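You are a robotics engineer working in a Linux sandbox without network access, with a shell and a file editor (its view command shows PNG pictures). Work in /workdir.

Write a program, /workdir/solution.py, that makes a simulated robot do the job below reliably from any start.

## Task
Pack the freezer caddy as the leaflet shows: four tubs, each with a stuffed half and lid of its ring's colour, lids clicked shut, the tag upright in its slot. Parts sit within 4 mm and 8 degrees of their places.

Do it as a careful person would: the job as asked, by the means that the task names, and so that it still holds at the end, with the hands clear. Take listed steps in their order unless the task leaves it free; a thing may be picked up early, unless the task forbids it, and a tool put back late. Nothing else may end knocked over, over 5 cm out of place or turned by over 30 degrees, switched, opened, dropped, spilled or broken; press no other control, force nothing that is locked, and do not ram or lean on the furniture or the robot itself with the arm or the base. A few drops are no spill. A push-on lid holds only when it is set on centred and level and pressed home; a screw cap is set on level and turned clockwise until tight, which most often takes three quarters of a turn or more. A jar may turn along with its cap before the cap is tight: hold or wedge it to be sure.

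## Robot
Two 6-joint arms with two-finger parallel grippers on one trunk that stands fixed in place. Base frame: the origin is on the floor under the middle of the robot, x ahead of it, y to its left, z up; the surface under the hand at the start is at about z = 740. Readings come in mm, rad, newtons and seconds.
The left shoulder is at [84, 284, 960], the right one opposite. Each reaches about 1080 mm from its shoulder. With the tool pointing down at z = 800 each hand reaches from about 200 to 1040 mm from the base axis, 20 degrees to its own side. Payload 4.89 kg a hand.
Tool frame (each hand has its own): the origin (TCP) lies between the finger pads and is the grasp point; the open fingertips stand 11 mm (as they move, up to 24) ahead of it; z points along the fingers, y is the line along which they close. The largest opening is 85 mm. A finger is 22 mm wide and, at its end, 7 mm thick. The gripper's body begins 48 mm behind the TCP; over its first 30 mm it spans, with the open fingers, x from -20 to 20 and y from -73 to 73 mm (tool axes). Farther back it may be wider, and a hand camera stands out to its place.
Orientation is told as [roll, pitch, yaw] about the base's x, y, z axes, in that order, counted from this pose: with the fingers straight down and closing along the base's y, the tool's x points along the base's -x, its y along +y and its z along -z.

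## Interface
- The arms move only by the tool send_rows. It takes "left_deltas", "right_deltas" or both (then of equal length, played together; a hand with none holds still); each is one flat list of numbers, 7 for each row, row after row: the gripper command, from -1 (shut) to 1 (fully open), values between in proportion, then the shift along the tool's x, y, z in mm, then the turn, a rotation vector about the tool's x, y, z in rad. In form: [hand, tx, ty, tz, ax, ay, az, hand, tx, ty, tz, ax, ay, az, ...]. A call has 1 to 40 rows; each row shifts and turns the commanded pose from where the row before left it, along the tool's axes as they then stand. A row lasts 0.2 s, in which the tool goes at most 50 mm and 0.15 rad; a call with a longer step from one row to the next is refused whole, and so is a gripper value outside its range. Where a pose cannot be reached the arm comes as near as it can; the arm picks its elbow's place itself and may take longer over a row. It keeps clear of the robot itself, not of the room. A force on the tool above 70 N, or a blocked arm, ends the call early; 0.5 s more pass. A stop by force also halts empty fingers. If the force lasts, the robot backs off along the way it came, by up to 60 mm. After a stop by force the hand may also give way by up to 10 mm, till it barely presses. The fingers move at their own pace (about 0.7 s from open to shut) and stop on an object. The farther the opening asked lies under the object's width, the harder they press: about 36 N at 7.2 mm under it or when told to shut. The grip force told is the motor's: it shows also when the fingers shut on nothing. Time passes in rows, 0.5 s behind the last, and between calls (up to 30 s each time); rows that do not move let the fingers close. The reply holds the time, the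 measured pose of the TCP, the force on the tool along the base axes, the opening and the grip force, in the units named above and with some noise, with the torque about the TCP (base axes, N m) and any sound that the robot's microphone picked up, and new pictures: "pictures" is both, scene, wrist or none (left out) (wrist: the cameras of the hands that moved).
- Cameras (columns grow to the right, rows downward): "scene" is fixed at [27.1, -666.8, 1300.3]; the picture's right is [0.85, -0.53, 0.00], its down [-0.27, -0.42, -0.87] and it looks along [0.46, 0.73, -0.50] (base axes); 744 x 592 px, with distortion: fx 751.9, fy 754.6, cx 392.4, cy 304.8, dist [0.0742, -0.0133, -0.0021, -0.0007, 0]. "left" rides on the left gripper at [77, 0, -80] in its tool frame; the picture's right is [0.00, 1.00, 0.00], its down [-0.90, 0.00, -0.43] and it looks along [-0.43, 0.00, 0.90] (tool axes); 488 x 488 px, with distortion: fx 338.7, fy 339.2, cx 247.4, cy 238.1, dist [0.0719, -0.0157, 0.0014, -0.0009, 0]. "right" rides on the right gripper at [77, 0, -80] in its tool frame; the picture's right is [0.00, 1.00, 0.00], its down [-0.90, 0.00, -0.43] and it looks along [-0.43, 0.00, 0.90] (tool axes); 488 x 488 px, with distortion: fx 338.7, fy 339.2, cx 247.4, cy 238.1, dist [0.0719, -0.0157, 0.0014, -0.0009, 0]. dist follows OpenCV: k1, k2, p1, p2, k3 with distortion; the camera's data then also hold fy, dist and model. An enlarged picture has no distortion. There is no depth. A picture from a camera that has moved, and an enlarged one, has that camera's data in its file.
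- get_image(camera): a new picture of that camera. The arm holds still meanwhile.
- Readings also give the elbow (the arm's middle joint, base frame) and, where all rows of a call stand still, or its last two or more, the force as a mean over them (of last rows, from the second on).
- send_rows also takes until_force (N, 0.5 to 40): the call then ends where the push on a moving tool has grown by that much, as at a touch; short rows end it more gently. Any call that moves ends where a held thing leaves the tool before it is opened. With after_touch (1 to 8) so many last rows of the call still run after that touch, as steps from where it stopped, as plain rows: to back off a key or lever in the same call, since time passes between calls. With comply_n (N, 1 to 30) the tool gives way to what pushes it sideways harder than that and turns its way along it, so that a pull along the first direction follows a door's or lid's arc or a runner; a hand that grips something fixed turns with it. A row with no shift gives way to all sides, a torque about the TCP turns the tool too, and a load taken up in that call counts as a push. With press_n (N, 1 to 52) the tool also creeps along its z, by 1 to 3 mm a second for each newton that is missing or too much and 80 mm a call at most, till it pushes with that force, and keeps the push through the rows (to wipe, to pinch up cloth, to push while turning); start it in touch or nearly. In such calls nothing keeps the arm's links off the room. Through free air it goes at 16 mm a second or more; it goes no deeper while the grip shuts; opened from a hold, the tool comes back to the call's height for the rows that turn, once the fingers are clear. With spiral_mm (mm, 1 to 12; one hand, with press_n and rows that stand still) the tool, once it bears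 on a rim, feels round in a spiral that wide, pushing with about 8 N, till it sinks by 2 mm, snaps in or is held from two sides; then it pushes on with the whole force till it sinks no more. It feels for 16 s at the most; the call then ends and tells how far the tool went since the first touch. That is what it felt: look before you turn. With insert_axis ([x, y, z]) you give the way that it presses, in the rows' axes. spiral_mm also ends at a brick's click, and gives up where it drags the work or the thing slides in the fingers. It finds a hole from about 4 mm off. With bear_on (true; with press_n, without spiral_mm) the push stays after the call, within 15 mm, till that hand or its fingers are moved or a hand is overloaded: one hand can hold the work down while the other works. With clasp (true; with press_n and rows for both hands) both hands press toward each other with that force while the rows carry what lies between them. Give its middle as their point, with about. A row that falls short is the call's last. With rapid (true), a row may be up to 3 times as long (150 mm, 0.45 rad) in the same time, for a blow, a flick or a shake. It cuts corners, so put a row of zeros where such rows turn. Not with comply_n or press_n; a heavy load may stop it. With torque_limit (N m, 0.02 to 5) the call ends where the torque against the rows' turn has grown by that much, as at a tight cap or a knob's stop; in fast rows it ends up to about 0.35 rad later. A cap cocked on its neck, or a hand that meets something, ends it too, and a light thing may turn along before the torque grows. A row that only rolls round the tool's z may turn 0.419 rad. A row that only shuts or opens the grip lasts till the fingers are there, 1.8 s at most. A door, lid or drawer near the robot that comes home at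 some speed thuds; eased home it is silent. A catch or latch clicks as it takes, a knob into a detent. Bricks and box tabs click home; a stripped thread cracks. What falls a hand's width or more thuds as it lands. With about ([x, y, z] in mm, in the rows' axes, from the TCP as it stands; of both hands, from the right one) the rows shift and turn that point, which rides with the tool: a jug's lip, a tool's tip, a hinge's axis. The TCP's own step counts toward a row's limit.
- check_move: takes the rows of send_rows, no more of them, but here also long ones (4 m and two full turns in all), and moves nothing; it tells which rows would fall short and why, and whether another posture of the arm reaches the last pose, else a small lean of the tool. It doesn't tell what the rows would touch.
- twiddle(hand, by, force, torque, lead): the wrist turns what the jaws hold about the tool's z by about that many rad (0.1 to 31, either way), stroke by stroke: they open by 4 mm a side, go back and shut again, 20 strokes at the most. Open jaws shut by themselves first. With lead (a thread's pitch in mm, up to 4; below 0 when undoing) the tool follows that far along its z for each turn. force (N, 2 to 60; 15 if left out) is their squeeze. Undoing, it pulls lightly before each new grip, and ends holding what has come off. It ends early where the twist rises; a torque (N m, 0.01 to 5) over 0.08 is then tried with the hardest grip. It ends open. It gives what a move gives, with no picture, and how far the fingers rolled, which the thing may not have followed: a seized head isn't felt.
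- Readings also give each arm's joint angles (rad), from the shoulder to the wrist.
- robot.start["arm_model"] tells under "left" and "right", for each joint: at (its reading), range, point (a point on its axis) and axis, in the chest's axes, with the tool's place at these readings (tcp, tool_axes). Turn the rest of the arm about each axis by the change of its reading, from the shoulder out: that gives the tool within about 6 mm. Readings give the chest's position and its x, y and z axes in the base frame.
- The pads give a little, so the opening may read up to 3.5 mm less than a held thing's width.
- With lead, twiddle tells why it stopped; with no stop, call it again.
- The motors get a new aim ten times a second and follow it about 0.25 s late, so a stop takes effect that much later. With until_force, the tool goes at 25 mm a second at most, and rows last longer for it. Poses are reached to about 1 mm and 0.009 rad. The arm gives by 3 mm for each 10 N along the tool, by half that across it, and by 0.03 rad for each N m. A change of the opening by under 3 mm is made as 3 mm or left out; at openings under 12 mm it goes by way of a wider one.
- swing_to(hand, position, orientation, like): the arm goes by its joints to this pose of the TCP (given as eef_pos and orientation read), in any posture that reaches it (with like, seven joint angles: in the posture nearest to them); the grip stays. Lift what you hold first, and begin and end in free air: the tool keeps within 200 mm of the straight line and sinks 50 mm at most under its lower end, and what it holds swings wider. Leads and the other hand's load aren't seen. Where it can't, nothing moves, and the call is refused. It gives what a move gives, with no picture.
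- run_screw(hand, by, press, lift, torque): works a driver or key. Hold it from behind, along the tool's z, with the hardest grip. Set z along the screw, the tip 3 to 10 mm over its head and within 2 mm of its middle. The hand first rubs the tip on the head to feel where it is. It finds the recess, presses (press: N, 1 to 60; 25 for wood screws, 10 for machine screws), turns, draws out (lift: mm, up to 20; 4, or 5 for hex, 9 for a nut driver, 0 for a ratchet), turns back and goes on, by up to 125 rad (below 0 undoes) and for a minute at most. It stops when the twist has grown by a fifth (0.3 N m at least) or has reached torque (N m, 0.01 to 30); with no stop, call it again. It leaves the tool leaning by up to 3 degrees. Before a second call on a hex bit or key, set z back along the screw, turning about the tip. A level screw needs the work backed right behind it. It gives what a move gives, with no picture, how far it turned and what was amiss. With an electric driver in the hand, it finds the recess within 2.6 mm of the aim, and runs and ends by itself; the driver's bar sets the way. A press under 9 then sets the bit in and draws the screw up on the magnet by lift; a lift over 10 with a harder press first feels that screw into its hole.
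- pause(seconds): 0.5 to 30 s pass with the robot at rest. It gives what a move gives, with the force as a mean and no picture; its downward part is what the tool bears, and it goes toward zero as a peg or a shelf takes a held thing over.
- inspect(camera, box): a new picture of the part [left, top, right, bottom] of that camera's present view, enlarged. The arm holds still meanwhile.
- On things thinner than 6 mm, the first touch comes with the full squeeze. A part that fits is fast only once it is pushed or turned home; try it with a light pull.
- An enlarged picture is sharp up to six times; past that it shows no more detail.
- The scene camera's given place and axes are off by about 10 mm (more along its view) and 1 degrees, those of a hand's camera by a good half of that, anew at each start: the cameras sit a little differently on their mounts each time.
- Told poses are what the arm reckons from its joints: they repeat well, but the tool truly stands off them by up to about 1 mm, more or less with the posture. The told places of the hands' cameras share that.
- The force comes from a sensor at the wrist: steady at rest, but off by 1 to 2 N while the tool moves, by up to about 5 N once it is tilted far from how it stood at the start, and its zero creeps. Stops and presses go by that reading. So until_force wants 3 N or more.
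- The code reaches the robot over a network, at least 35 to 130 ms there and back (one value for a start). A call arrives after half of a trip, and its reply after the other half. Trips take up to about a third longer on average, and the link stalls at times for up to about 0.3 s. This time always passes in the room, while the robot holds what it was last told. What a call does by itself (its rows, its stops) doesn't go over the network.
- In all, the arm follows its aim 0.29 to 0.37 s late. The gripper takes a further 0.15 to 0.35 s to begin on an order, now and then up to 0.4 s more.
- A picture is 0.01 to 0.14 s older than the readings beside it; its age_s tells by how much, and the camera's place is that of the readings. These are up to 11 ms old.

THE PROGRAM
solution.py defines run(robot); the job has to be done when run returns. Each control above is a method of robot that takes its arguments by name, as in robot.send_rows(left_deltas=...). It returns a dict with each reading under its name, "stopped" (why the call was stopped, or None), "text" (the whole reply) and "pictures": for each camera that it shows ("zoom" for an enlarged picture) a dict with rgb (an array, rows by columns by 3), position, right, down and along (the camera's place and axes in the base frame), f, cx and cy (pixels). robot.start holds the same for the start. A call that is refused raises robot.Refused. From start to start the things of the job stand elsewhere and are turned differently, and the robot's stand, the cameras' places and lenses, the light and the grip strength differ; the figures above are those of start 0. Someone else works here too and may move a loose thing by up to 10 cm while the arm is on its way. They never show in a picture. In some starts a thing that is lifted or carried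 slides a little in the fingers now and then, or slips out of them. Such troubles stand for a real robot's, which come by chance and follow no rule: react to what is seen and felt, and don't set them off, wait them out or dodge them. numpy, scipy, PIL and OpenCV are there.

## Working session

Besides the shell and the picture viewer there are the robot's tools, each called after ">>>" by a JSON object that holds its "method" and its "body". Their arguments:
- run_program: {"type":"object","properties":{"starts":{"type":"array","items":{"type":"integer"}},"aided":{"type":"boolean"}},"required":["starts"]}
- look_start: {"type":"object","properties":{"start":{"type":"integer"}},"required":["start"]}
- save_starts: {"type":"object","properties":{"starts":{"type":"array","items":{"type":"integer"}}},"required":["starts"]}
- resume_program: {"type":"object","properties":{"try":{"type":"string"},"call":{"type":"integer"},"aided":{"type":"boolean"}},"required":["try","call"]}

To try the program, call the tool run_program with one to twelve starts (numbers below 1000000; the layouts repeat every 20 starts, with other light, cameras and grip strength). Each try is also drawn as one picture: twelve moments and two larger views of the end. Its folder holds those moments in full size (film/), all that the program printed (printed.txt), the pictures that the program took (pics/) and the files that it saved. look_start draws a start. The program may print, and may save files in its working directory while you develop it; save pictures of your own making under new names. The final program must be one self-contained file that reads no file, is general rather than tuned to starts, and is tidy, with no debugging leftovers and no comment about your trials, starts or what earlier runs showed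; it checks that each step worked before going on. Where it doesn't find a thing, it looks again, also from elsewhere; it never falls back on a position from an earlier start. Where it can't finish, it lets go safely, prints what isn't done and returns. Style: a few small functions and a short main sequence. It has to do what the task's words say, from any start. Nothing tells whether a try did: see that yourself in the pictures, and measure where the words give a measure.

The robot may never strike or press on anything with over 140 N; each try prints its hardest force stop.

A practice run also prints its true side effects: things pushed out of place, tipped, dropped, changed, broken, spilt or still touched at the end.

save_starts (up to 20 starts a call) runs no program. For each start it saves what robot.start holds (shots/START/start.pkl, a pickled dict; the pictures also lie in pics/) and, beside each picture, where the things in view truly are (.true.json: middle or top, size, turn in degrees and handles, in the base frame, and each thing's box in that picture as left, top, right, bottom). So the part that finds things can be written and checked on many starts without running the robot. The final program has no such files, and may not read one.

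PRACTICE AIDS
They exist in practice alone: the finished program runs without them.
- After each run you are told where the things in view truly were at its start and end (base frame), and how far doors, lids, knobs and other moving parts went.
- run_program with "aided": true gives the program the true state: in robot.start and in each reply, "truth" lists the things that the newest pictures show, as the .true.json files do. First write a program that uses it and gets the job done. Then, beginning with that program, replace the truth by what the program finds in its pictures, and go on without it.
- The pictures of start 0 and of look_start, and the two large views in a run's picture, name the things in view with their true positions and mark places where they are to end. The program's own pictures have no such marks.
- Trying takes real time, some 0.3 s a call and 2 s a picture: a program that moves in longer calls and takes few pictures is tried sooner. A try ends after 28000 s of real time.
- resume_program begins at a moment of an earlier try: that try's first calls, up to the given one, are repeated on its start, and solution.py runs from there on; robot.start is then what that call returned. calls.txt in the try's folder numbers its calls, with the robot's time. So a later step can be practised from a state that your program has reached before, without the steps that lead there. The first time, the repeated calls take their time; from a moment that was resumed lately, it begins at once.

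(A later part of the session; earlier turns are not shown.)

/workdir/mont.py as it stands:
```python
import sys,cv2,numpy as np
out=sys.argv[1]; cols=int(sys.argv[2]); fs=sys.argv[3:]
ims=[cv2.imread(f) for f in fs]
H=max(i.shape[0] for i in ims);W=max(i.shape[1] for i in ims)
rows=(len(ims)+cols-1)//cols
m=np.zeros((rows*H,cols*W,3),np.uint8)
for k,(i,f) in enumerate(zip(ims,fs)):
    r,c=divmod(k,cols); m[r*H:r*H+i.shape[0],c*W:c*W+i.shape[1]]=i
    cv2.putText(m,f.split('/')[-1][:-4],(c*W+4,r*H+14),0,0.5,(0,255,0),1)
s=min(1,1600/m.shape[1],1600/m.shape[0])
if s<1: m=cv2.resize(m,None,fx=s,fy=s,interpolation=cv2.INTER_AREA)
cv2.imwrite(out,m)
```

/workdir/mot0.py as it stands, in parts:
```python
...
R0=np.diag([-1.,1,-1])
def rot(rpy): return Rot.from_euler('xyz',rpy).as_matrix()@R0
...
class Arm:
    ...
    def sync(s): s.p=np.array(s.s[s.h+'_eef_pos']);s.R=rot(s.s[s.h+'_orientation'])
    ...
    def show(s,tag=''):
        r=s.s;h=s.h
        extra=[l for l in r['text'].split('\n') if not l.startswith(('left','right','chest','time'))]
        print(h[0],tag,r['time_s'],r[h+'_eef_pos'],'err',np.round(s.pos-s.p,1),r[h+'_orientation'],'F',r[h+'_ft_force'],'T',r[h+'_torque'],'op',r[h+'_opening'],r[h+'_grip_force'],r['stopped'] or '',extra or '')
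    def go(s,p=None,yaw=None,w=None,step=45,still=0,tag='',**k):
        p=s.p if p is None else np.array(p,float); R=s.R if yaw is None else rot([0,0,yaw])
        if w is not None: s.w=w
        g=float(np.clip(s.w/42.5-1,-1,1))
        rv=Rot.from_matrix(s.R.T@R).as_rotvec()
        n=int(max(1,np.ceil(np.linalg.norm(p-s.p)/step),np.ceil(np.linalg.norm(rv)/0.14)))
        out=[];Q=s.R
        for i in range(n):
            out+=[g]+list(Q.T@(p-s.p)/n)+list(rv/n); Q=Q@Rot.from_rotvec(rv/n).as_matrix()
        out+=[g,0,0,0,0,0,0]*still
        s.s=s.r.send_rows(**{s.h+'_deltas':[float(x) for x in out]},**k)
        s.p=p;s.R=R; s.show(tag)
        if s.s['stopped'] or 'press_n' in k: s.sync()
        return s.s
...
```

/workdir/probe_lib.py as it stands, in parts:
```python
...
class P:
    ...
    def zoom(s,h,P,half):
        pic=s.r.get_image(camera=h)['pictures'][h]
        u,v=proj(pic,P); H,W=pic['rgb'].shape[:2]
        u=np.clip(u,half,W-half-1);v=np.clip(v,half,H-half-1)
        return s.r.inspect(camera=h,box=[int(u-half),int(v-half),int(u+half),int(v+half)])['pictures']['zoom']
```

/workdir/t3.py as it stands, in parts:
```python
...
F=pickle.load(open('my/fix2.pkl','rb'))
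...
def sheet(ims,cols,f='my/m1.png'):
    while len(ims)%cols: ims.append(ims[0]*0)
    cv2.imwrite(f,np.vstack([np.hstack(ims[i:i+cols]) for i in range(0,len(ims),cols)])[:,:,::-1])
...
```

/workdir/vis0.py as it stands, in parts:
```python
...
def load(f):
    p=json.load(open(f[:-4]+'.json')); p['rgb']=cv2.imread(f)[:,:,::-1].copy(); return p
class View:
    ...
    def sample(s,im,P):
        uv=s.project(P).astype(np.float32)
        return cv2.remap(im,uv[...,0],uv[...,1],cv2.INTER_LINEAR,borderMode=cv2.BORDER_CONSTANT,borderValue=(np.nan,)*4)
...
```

View /workdir/runs/006_start2/film.png

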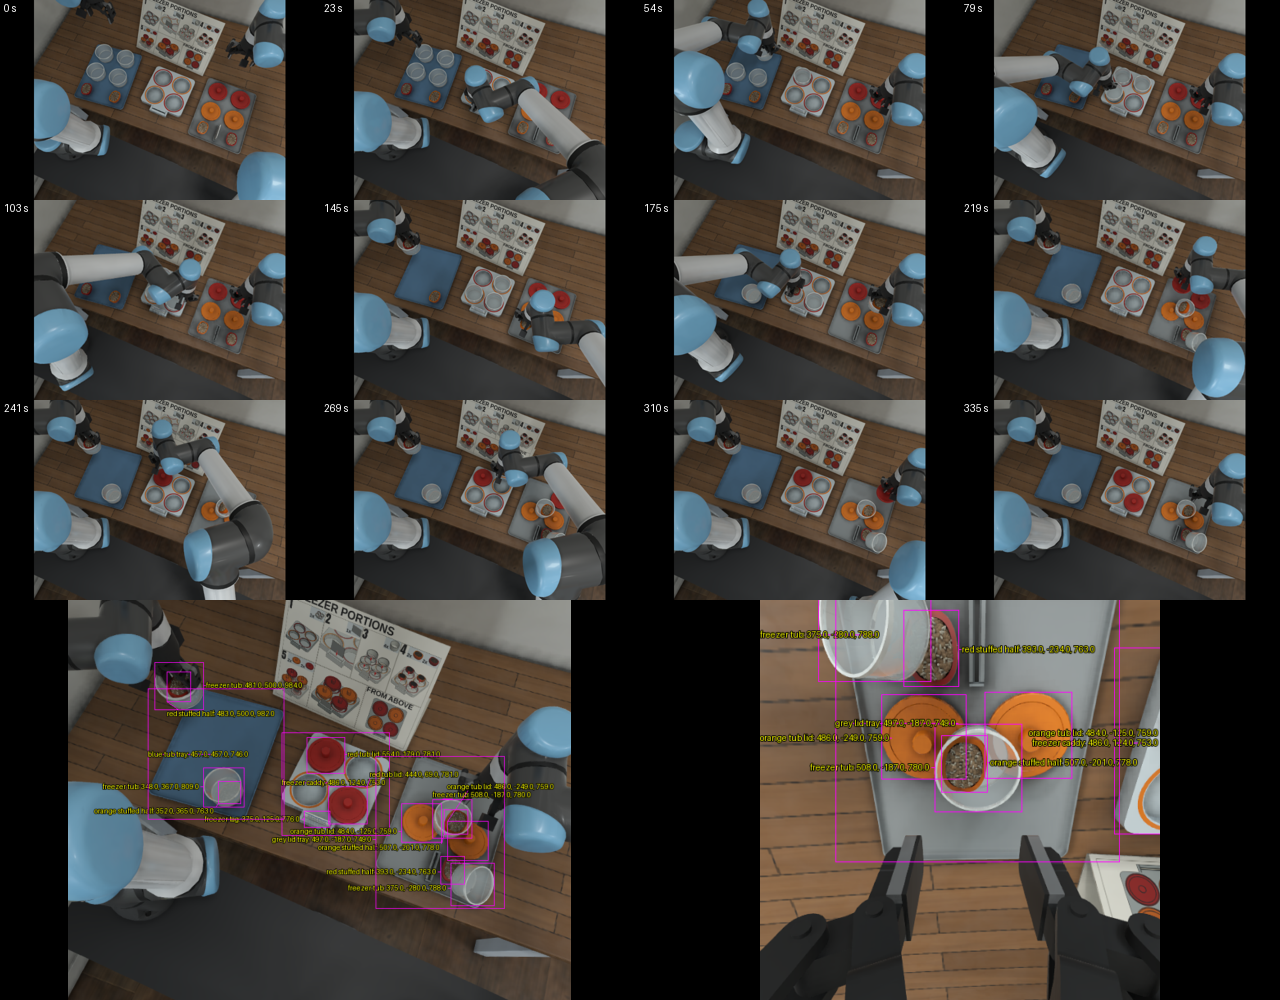

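```bash
cd /workdir; P=runs/006_start2/pics; ls $P | grep png | grep -v scene | tr '\n' ' '; python3 mont.py my/m1.png 4 $(ls $P/*.png | grep -v scene | sed -n '3,11p;24,30p'); grep -n "stopped" runs/006_start2/printed.txt | cut -c100-700 | head -3;  grep -n -i "click\|sound" runs/006_start2/printed.txt | cut -c1-300 | head
cp mot0.py solution.py; cat >> solution.py <<'EOF'
def run(robot):
    L,R=Arm(robot,'left'),Arm(robot,'right')
    L.go([480,600,1100],0); R.go([500,-100,1100],0); R.go([500,0,1000],np.pi/2,w=52)
    robot.swing_to(hand='left',position=[500,240,1010],orientation=list(Rot.from_matrix(rot([0,0,-np.pi/2])@Rot.from_rotvec([0,-1.12,0]).as_matrix()@R0.T).as_euler('xyz')))
    for w in (52,60,10,24,85):
        R.go(w=w,still=2)
        p=robot.get_image(camera='left')['pictures']['left']
        d=np.array([500,0,1015])-p['position']; u=p['cx']+p['f']*(d@p['right'])/(d@p['along']); v=p['cy']+p['f']*(d@p['down'])/(d@p['along'])
        robot.inspect(camera='left',box=[int(u-75),int(v-75),int(u+75),int(v+75)])
EOF
```

```text
000_left.png 000_right.png 006_right.png 009_right.png 011_right.png 012_right.png 018_right.png 024_left.png 026_left.png 029_left.png 034_left.png 040_left.png 041_left.png 044_left.png 049_left.png 055_left.png 056_left.png 059_left.png 065_left.png 070_left.png 071_left.png 074_left.png 079_left.png 087_left.png 088_left.png 091_left.png 092_left.png 095_left.png 102_right.png 103_right.png 106_right.png 107_right.png 110_right.png 117_left.png 118_left.png 121_left.png 122_left.png 125_left.png 131_right.png 133_right.png 136_right.png 137_right.png 140_right.png 145_right.png 146_right.png 150_right.png 164_right.png 168_right.png 169_right.png 172_right.png 186_right.png 190_right.png 191_right.png 194_right.png 208_right.png 212_right.png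 213_right.png 216_right.png 230_right.png  [-0.08, 0.0, 0.0] op 2.9 33.0 stopped in row 7 (right hand): the force on the tool changed by as much as was asked; the commanded pose now lies on the row's line, as far along as the tool got ["stopped in row 7 (right hand): the force on the tool changed by as much as was asked; the commanded pose now lies on the row's line, as far along as the tool got"]
1.4] T [-0.06, 0.12, 0.0] op 4.1 34.0 stopped in row 7 (left hand): the force on the tool changed by as much as was asked; the commanded pose now lies on the row's line, as far along as the tool got ["stopped in row 7 (left hand): the force on the tool changed by as much as was asked; the commanded pose now lies on the row's line, as far along as the tool got"]
 [0.17, 0.12, -0.01] op 4.3 34.1 stopped in row 8 (left hand): the force on the tool changed by as much as was asked; the commanded pose now lies on the row's line, as far along as the tool got ["stopped in row 8 (left hand): the force on the tool changed by as much as was asked; the commanded pose now lies on the row's line, as far along as the tool got"]
```

View /workdir/my/m1.png

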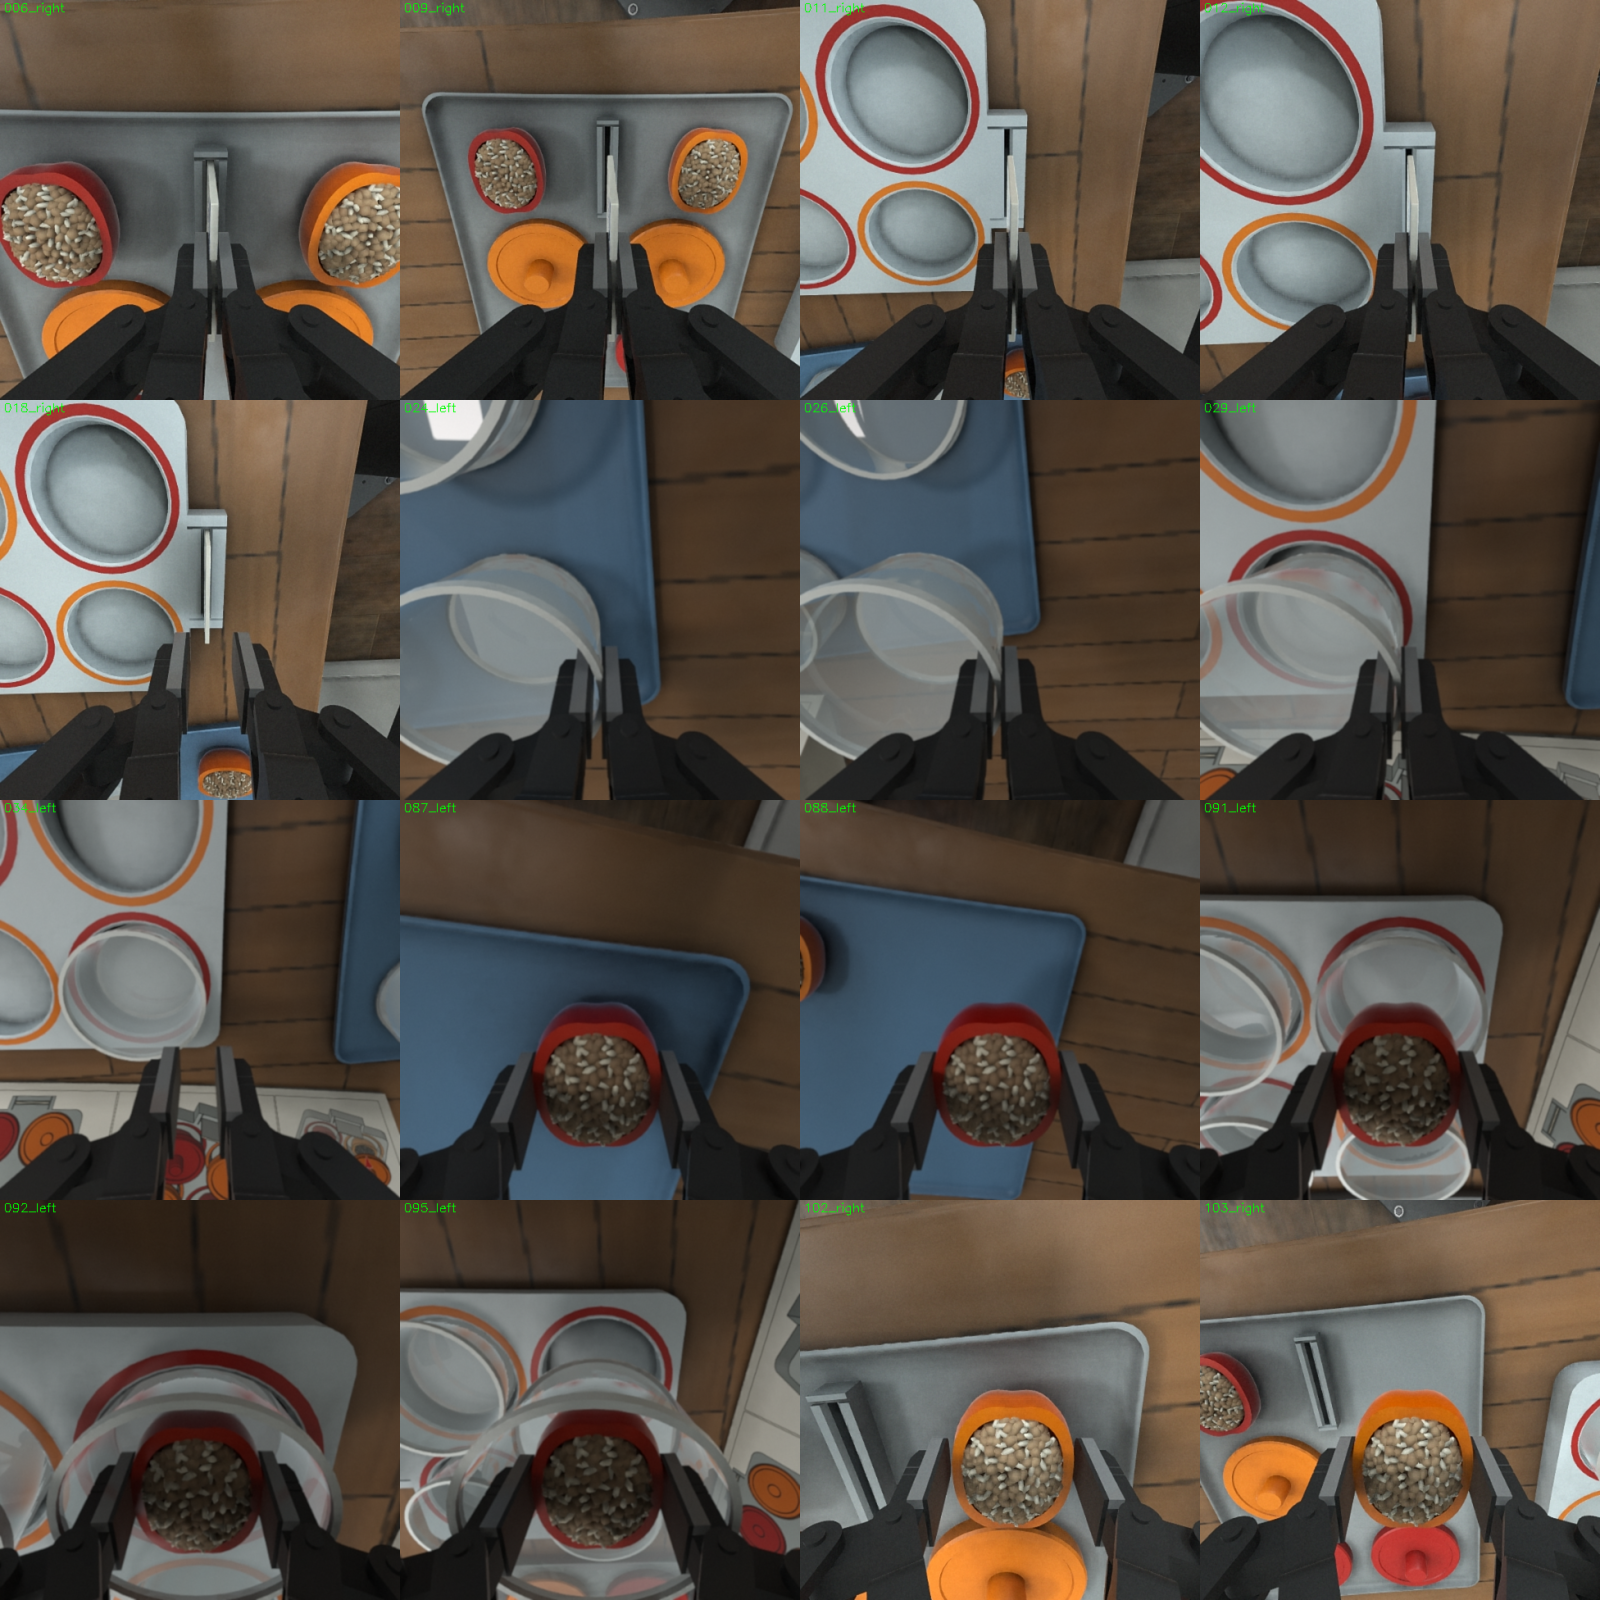

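>>> {"method": "run_program", "body": {"starts": [2], "aided": true}}

```text
start 2: the program ran to its end; ended at 19 s after 19 calls; force stops 0; side effects: none; picture: runs/007_start2/film.png
truly, at the start (base frame, mm): freezer caddy middle [486.0, 124.0, 753.0], turned -91.0 degrees; freezer tub middle [556.0, 533.0, 770.0], turned -83.0 degrees; red stuffed half middle [332.0, 520.0, 763.0], turned 15.0 degrees; freezer tub middle [572.0, 410.0, 770.0], turned -83.0 degrees; orange stuffed half middle [380.0, -114.0, 763.0], turned -5.0 degrees; freezer tub middle [437.0, 517.0, 770.0], turned -83.0 degrees; orange stuffed half middle [352.0, 365.0, 763.0], turned -2.0 degrees; freezer tub middle [453.0, 394.0, 770.0], turned -83.0 degrees; red stuffed half middle [382.0, -263.0, 763.0], turned 6.0 degrees; freezer tag middle [385.0, -188.0, 772.0], turned 1.0 degrees; red tub lid middle [604.0, -123.0, 759.0], turned -89.0 degrees; orange tub lid middle [484.0, -125.0, 759.0], turned -89.0 degrees; orange tub lid middle [486.0, -249.0, 759.0], turned -89.0 degrees; red tub lid middle [606.0, -247.0, 759.0], turned -89.0 degrees; grey lid tray middle [497.0, -187.0, 749.0], turned -89.0 degrees; blue tub tray middle [457.0, 457.0, 746.0], turned -83.0 degrees
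truly, at the end (base frame, mm): freezer caddy middle [486.0, 124.0, 753.0], turned -91.0 degrees; freezer tub middle [556.0, 533.0, 770.0], turned -83.0 degrees; red stuffed half middle [332.0, 520.0, 763.0], turned 15.0 degrees; freezer tub middle [572.0, 410.0, 770.0], turned -83.0 degrees; orange stuffed half middle [380.0, -114.0, 763.0], turned -5.0 degrees; freezer tub middle [437.0, 517.0, 770.0], turned -83.0 degrees; orange stuffed half middle [352.0, 365.0, 763.0], turned -2.0 degrees; freezer tub middle [453.0, 394.0, 770.0], turned -83.0 degrees; red stuffed half middle [382.0, -263.0, 763.0], turned 6.0 degrees; freezer tag middle [385.0, -188.0, 772.0], turned 1.0 degrees; red tub lid middle [604.0, -123.0, 759.0], turned -89.0 degrees; orange tub lid middle [484.0, -125.0, 759.0], turned -89.0 degrees; orange tub lid middle [486.0, -249.0, 759.0], turned -89.0 degrees; red tub lid middle [606.0, -247.0, 759.0], turned -89.0 degrees; grey lid tray middle [497.0, -187.0, 749.0], turned -89.0 degrees; freezer leaflet middle [768.0, 189.0, 873.0], turned -93.0 degrees
l  1.6 [479.8, 600.1, 1100.2] err [-0.2  0.1  0.2] [-0.004, -0.002, 0.0] F [0.8, -0.5, -0.5] T [0.08, 0.09, -0.01] op 85.2 0.0  
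r  3.1 [499.2, -100.0, 1100.1] err [-0.8  0.   0.1] [0.0, -0.003, 0.0] F [-0.2, -0.8, 0.4] T [0.12, -0.03, -0.02] op 85.2 0.0  
r  6.2 [499.2, 0.3, 1000.8] err [-0.8  0.3  0.8] [0.001, -0.004, 1.567] F [0.2, 0.1, 0.4] T [-0.02, 0.01, 0.01] op 52.3 0.1  
r  10.3 [499.2, -0.0, 1000.9] err [-0.8 -0.   0.9] [0.001, -0.004, 1.567] F [-0.1, 0.1, 0.4] T [-0.01, -0.02, 0.0] op 52.3 0.0  
r  12.1 [500.1, 0.3, 1001.0] err [0.1 0.3 1. ] [0.001, -0.004, 1.567] F [-0.3, 0.0, 0.3] T [0.0, -0.05, 0.01] op 60.5 0.1  
r  14.3 [500.0, 0.2, 1000.7] err [0.  0.2 0.7] [0.0, 0.002, 1.571] F [0.3, 0.0, 0.1] T [0.0, 0.03, -0.01] op 10.1 0.1  
r  16.1 [500.0, 0.2, 1000.7] err [0.  0.2 0.7] [0.0, 0.002, 1.571] F [0.1, -0.1, 0.2] T [0.01, 0.01, -0.01] op 24.0 0.1  
r  18.6 [500.0, 0.2, 1000.7] err [0.  0.2 0.7] [0.0, 0.002, 1.571] F [0.0, 0.3, 0.2] T [-0.03, -0.02, -0.01] op 85.2 0.1
```

```bash
cd /workdir; cat > t4.py <<'EOF'
from t3 import *
import glob
ims=[]
for f in sorted(glob.glob('runs/007_start2/pics/*zoom.png'))[:4]:
    v=View(load(f),F['left'][6:])
    a=np.arange(-70,70.01,.2); X,Z=np.meshgrid(a,-a)
    im=np.nan_to_num(v.sample(v.rgb,np.stack([500+X,0*X+11,1000.8+20+Z],-1)))
    im=(255*(im/255)**.55).astype(np.uint8)
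    for k in range(-70,71,10):
        u=int((k+70)/.2); cv2.line(im,(u,0),(u,700),(0,160,0),1); cv2.line(im,(0,u),(700,u),(0,160,0),1); cv2.putText(im,str(20-k),(2,u-2),0,.4,(255,255,0)); cv2.putText(im,str(k),(u,12),0,.4,(255,255,0))
    ims.append(im)
sheet(ims,2)
EOF
python3 t4.py
```

```text
(no output)
```

View /workdir/my/m1.png

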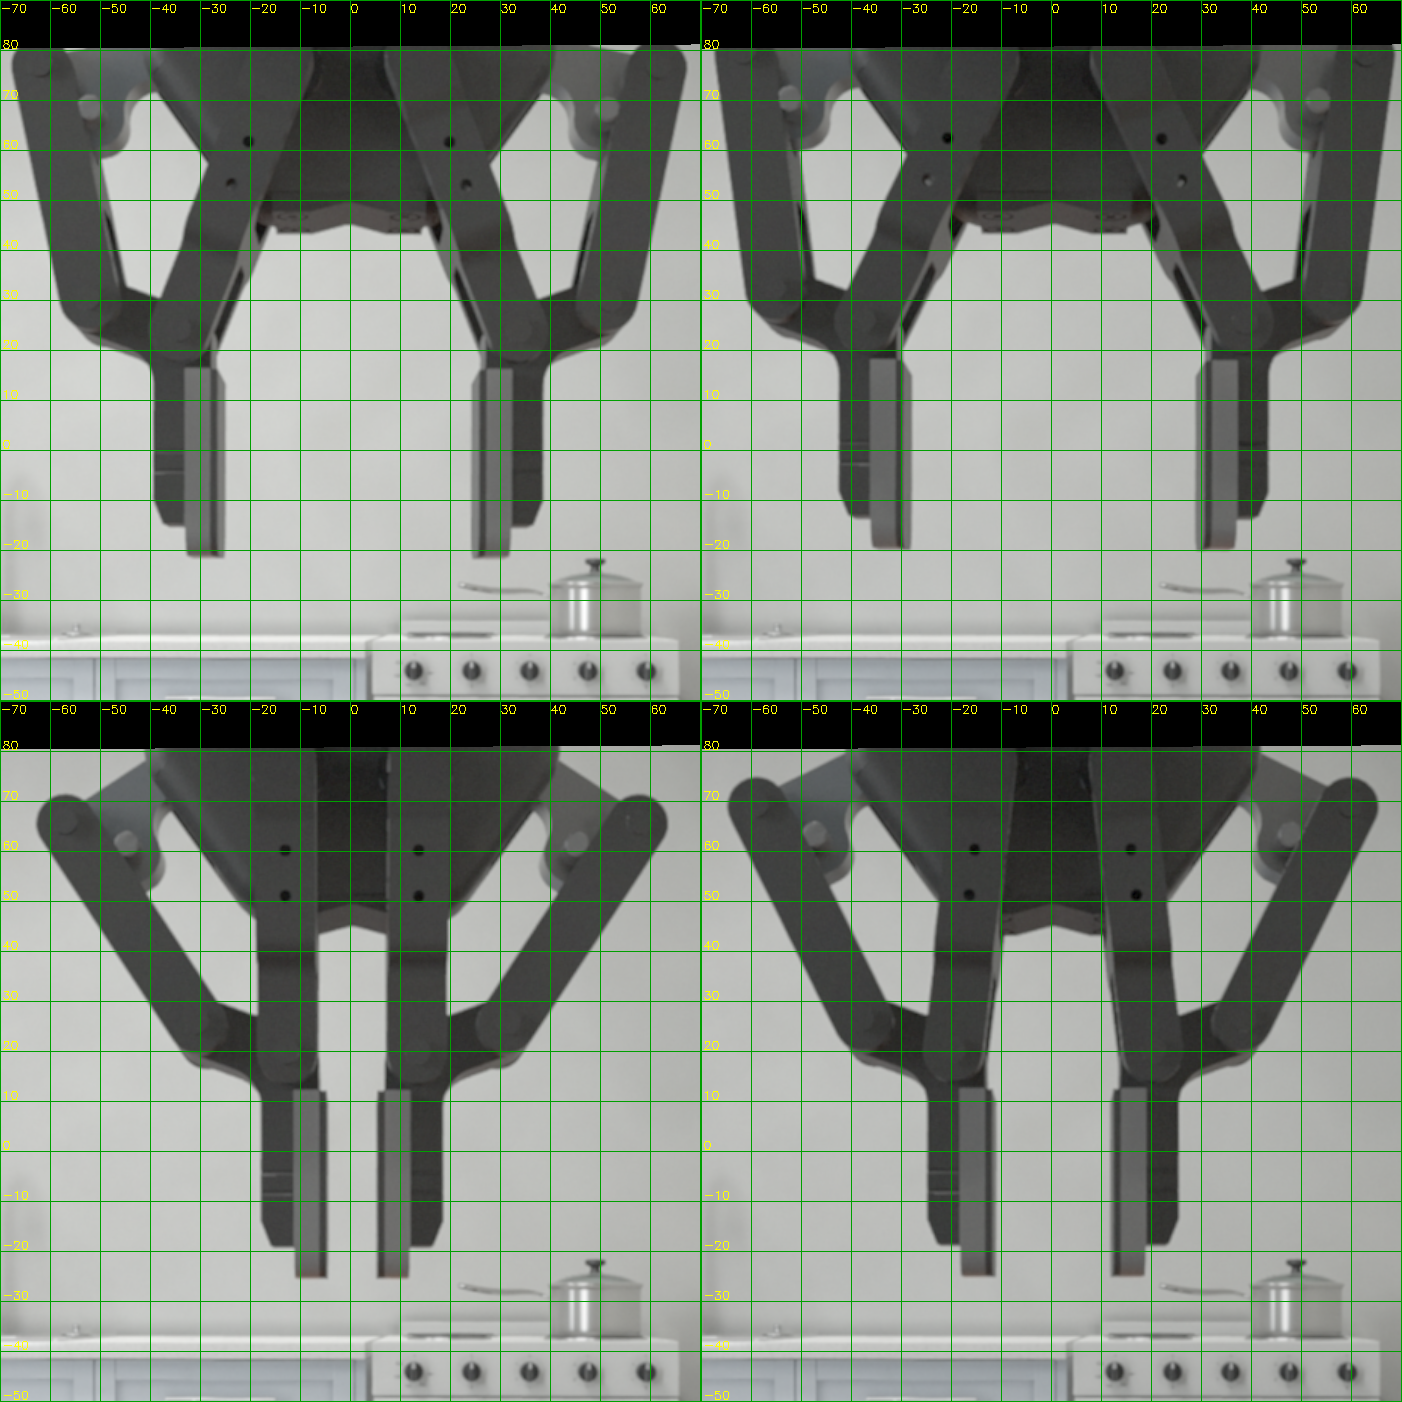

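```bash
cd /workdir; python3 - <<'EOF'
s=open('mot0.py').read()
s=s.replace("def go(s,p=None,yaw=None,","def go(s,p=None,yaw=None,lean=0,").replace("else rot([0,0,yaw])","else rot([lean,0,yaw])")
s=s.replace("r['stopped'] or '',extra or '')","[e[:90] for e in extra] or '')")
s=s.replace("        s.s=s.r.send_rows","        old=s.p\n        s.s=s.r.send_rows")
s=s.replace("        if s.s['stopped'] or 'press_n' in k: s.sync()","""        if s.s['stopped'] and "row's line" in s.s['stopped']:
            d=(p-old)/np.linalg.norm(p-old); s.p=old+d*(d@(s.pos-old))
        elif s.s['stopped'] or 'press_n' in k: s.sync()""")
open('mot0.py','w').write(s)
EOF
cp mot0.py solution.py; cat >> solution.py <<'EOF'
def run(robot):
    L,R=Arm(robot,'left'),Arm(robot,'right')
    T={}
    for t in robot.start['truth']: T.setdefault(t['name'],[]).append(t)
    def truth(name=''):
        r=robot.get_image(camera='scene')
        print('   TRUTH',[(t['name'][-8:],t['centre'],t['yaw'],t['tilt']) for t in r['truth'] if name in t['name']])
    cy=np.radians(-90.5); Cm=np.array([[np.cos(cy),-np.sin(cy)],[np.sin(cy),np.cos(cy)]]); c=np.array([499.1,123.75])
    loc=lambda x,y: c+Cm@[x,y]
    L.go([480,500,1000],0); R.go([480,-200,1000],0)
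    W=[(-55,54,'red'),(55,54,'orange'),(-55,-54,'orange'),(55,-54,'red')]
    for t,w,lean in zip(T['freezer tub'],W,(.09,.09,.07,.11)):
        side=np.sign(w[0])*-1
        off=np.array([0,side*44.5])
        L.go([*(t['centre'][:2]+off),880],0,lean=-side*lean,w=24); L.z(800,until_force=8,step=10); L.go(w=0,still=1); L.z(880,step=20,pictures='wrist'); truth('freezer tub')
        L.go([*(loc(*w[:2])+off),880]); L.z(830,still=1,pictures='wrist'); L.z(790,until_force=6,step=5,tag='insert'); L.go(w=16,still=1); L.z(880,pictures='wrist'); truth('freezer tub')
    L.go([480,500,1000],0)
    halves=[(k.split()[0],t) for k in T if 'half' in k for t in T[k]]
    for w,z,g,o in zip(W,(786,786,783,783),(49,48,49,45),(53.5,54.5,53,53.5)):
        A=L if w[0]<0 else R
        t=[t for k,t in halves if k==w[2] and (t['centre'][1]>c[1])==(A is L)][0]
        A.go([*t['centre'][:2],880],np.radians(t['yaw']),w=70); A.z(z,until_force=8,step=10); A.go(w=54,still=1); A.go(w=g,still=2); A.z(880,step=20,pictures='wrist'); truth('half')
        A.go([*loc(*w[:2]),880],cy+np.pi if A is R else cy); A.z(845,still=1); A.z(775,until_force=3,step=5,tag='insert'); A.go(w=o,still=1,pictures='wrist'); A.z(880,pictures='wrist',step=20); truth('')
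        A.go([480,500 if A is L else -200,1000],0)
    lids=[(k.split()[0],t) for k in T if 'tub lid' in k for t in T[k]]
    for w,e in zip(W,(0,0,2,3.5)):
        i=[i for i,(k,t) in enumerate(lids) if k==w[2]][0]; t=lids.pop(i)[1]
        R.go([*t['centre'][:2],860],0,w=50); R.z(781,until_force=8,step=10); R.go(w=0,still=1); R.z(880,step=20,pictures='wrist'); truth('tub lid')
        R.go([*(loc(*w[:2])+[e,0]),880],0); R.z(845,still=1,pictures='wrist'); R.z(810,until_force=4,step=5,tag='touch')
        for k in range(12):
            R.z(R.p[2]-2,still=2,tag='push')
            if abs(R.s['right_ft_force'][2])>36: break
        R.go(w=45,still=1); R.z(880,pictures='wrist'); truth('tub')
    R.go([480,-200,1000],0)
EOF
```

```text
(no output)
```

>>> {"method": "run_program", "body": {"starts": [2], "aided": true}}

```text
start 2: the program ran to its end; ended at 319 s after 192 calls; force stops 0; side effects: portion broken; portion broken; picture: runs/008_start2/film.png
truly, at the start (base frame, mm): freezer caddy middle [486.0, 124.0, 753.0], turned -91.0 degrees; freezer tub middle [556.0, 533.0, 770.0], turned -83.0 degrees; red stuffed half middle [332.0, 520.0, 763.0], turned 15.0 degrees; freezer tub middle [572.0, 410.0, 770.0], turned -83.0 degrees; orange stuffed half middle [380.0, -114.0, 763.0], turned -5.0 degrees; freezer tub middle [437.0, 517.0, 770.0], turned -83.0 degrees; orange stuffed half middle [352.0, 365.0, 763.0], turned -2.0 degrees; freezer tub middle [453.0, 394.0, 770.0], turned -83.0 degrees; red stuffed half middle [382.0, -263.0, 763.0], turned 6.0 degrees; freezer tag middle [385.0, -188.0, 772.0], turned 1.0 degrees; red tub lid middle [604.0, -123.0, 759.0], turned -89.0 degrees; orange tub lid middle [484.0,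 -125.0, 759.0], turned -89.0 degrees; orange tub lid middle [486.0, -249.0, 759.0], turned -89.0 degrees; red tub lid middle [606.0, -247.0, 759.0], turned -89.0 degrees; grey lid tray middle [497.0, -187.0, 749.0], turned -89.0 degrees; blue tub tray middle [457.0, 457.0, 746.0], turned -83.0 degrees
truly, at the end (base frame, mm): freezer caddy middle [486.0, 124.0, 753.0], turned -91.0 degrees; freezer tub middle [555.0, 180.0, 771.0], turned -84.0 degrees; red stuffed half middle [556.0, 181.0, 768.0], turned -90.0 degrees; freezer tub middle [556.0, 70.0, 771.0], turned -84.0 degrees; orange stuffed half middle [555.0, 63.0, 767.0], turned 90.0 degrees; freezer tub middle [447.0, 181.0, 771.0], turned -83.0 degrees; orange stuffed half middle [447.0, 175.0, 766.0], turned -90.0 degrees; freezer tub middle [510.0, -190.0, 780.0], turned -175.0 degrees; red stuffed half middle [512.0, -179.0, 778.0], turned -2.0 degrees; freezer tag middle [385.0, -188.0, 772.0], turned 1.0 degrees; red tub lid middle [555.0, 180.0, 805.0], turned -89.0 degrees; orange tub lid middle [484.0, -125.0, 759.0], turned -89.0 degrees; orange tub lid middle [486.0, -249.0, 759.0], turned -89.0 degrees; red tub lid middle [449.0, 69.0, 781.0], turned -89.0 degrees; grey lid tray middle [497.0, -187.0, 749.0], turned -89.0 degrees; blue tub tray middle [457.0, 457.0, 746.0], turned -83.0 degrees
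01, -0.002] F [-0.2, -0.1, -0.3] T [0.0, -0.02, 0.02] op 24.0 37.2 
r push 299.0 [449.2, 69.3, 807.9] err [ 1.1  0.1 -0.1] [0.004, -0.001, -0.002] F [-0.3, 0.2, 0.2] T [-0.05, -0.04, 0.02] op 24.0 37.7 
r push 300.3 [449.1, 69.3, 805.9] err [ 1.   0.1 -0.1] [0.004, -0.001, -0.002] F [-0.5, 0.0, 0.4] T [-0.02, -0.07, 0.03] op 24.0 38.1 
r push 301.6 [449.5, 69.3, 803.8] err [ 1.4  0.1 -0.2] [0.004, -0.001, -0.002] F [-0.7, -0.1, -0.4] T [0.0, -0.1, 0.02] op 24.0 37.6 
r push 302.9 [449.6, 69.5, 803.6] err [1.5 0.3 1.6] [0.004, -0.001, -0.002] F [-0.7, 1.0, 3.0] T [0.12, -0.21, 0.04] op 24.0 37.5 
r push 304.2 [449.3, 69.3, 803.5] err [1.2 0.1 3.5] [0.004, -0.003, -0.002] F [0.4, 0.1, 6.9] T [-0.14, 0.02, -0.01] op 24.0 38.0 
r push 305.6 [449.3, 69.3, 803.5] err [1.2 0.1 5.5] [0.004, -0.001, -0.002] F [-2.4, -1.3, 10.8] T [-0.04, -0.17, 0.04] op 24.0 37.3 
r push 306.9 [449.3, 69.4, 803.5] err [1.2 0.2 7.5] [0.004, -0.001, -0.002] F [-4.3, -3.3, 17.7] T [-0.09, -0.05, 0.03] op 24.0 37.7 
r push 308.2 [449.4, 69.4, 803.5] err [1.3 0.2 9.5] [0.004, -0.003, -0.002] F [-5.0, -4.0, 21.7] T [-0.11, -0.04, 0.01] op 24.0 37.8 
r push 309.5 [449.4, 69.5, 803.5] err [ 1.3  0.3 11.5] [0.004, -0.003, -0.002] F [-5.5, -4.9, 25.9] T [-0.16, 0.05, 0.01] op 24.0 37.7 
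r push 310.8 [449.5, 69.6, 802.5] err [ 1.4  0.4 12.5] [0.004, -0.003, -0.002] F [-5.4, -5.2, 28.2] T [-0.19, 0.07, 0.0] op 24.0 37.7 
r push 312.1 [449.6, 69.3, 801.0] err [ 1.5  0.1 13. ] [0.003, -0.007, -0.002] F [-3.2, -4.0, 29.3] T [-0.15, 0.0, 0.02] op 24.0 37.8 
r push 313.4 [449.7, 69.4, 800.5] err [ 1.6  0.2 14.5] [0.003, -0.007, -0.002] F [-4.5, -4.9, 33.9] T [-0.22, 0.06, 0.0] op 24.0 38.0 
r  315.8 [449.5, 69.2, 800.5] err [ 1.4 -0.  14.5] [0.002, -0.005, -0.002] F [-0.5, -0.1, 0.1] T [0.0, -0.07, 0.02] op 45.6 0.1 
r  317.1 [448.9, 69.2, 880.3] err [ 0.8 -0.   0.3] [0.0, 0.002, -0.002] F [-0.3, -0.1, -0.8] T [-0.01, -0.04, 0.0] op 45.6 0.1 
   TRUTH [('ezer tub', [555.0, 180.0, 771.0], -84.0, 0), ('ezer tub', [556.0, 70.0, 771.0], -84.0, 0), ('ezer tub', [447.0, 181.0, 771.0], -83.0, 0), ('ezer tub', [510.0, -190.0, 780.0], -175.0, 0), (' tub lid', [555.0, 180.0, 805.0], -89.0, 0), (' tub lid', [484.0, -125.0, 759.0], -89.0, 0), (' tub lid', [486.0, -249.0, 759.0], -89.0, 0), (' tub lid', [449.0, 69.0, 781.0], -89.0, 0), ('tub tray', [457.0, 457.0, 746.0], -83.0, 0)]
r  319.3 [480.9, -199.7, 999.9] err [ 0.9  0.3 -0.1] [0.004, 0.002, -0.002] F [-0.5, 0.2, -0.5] T [-0.04, -0.06, 0.0] op 45.6 0.1
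```

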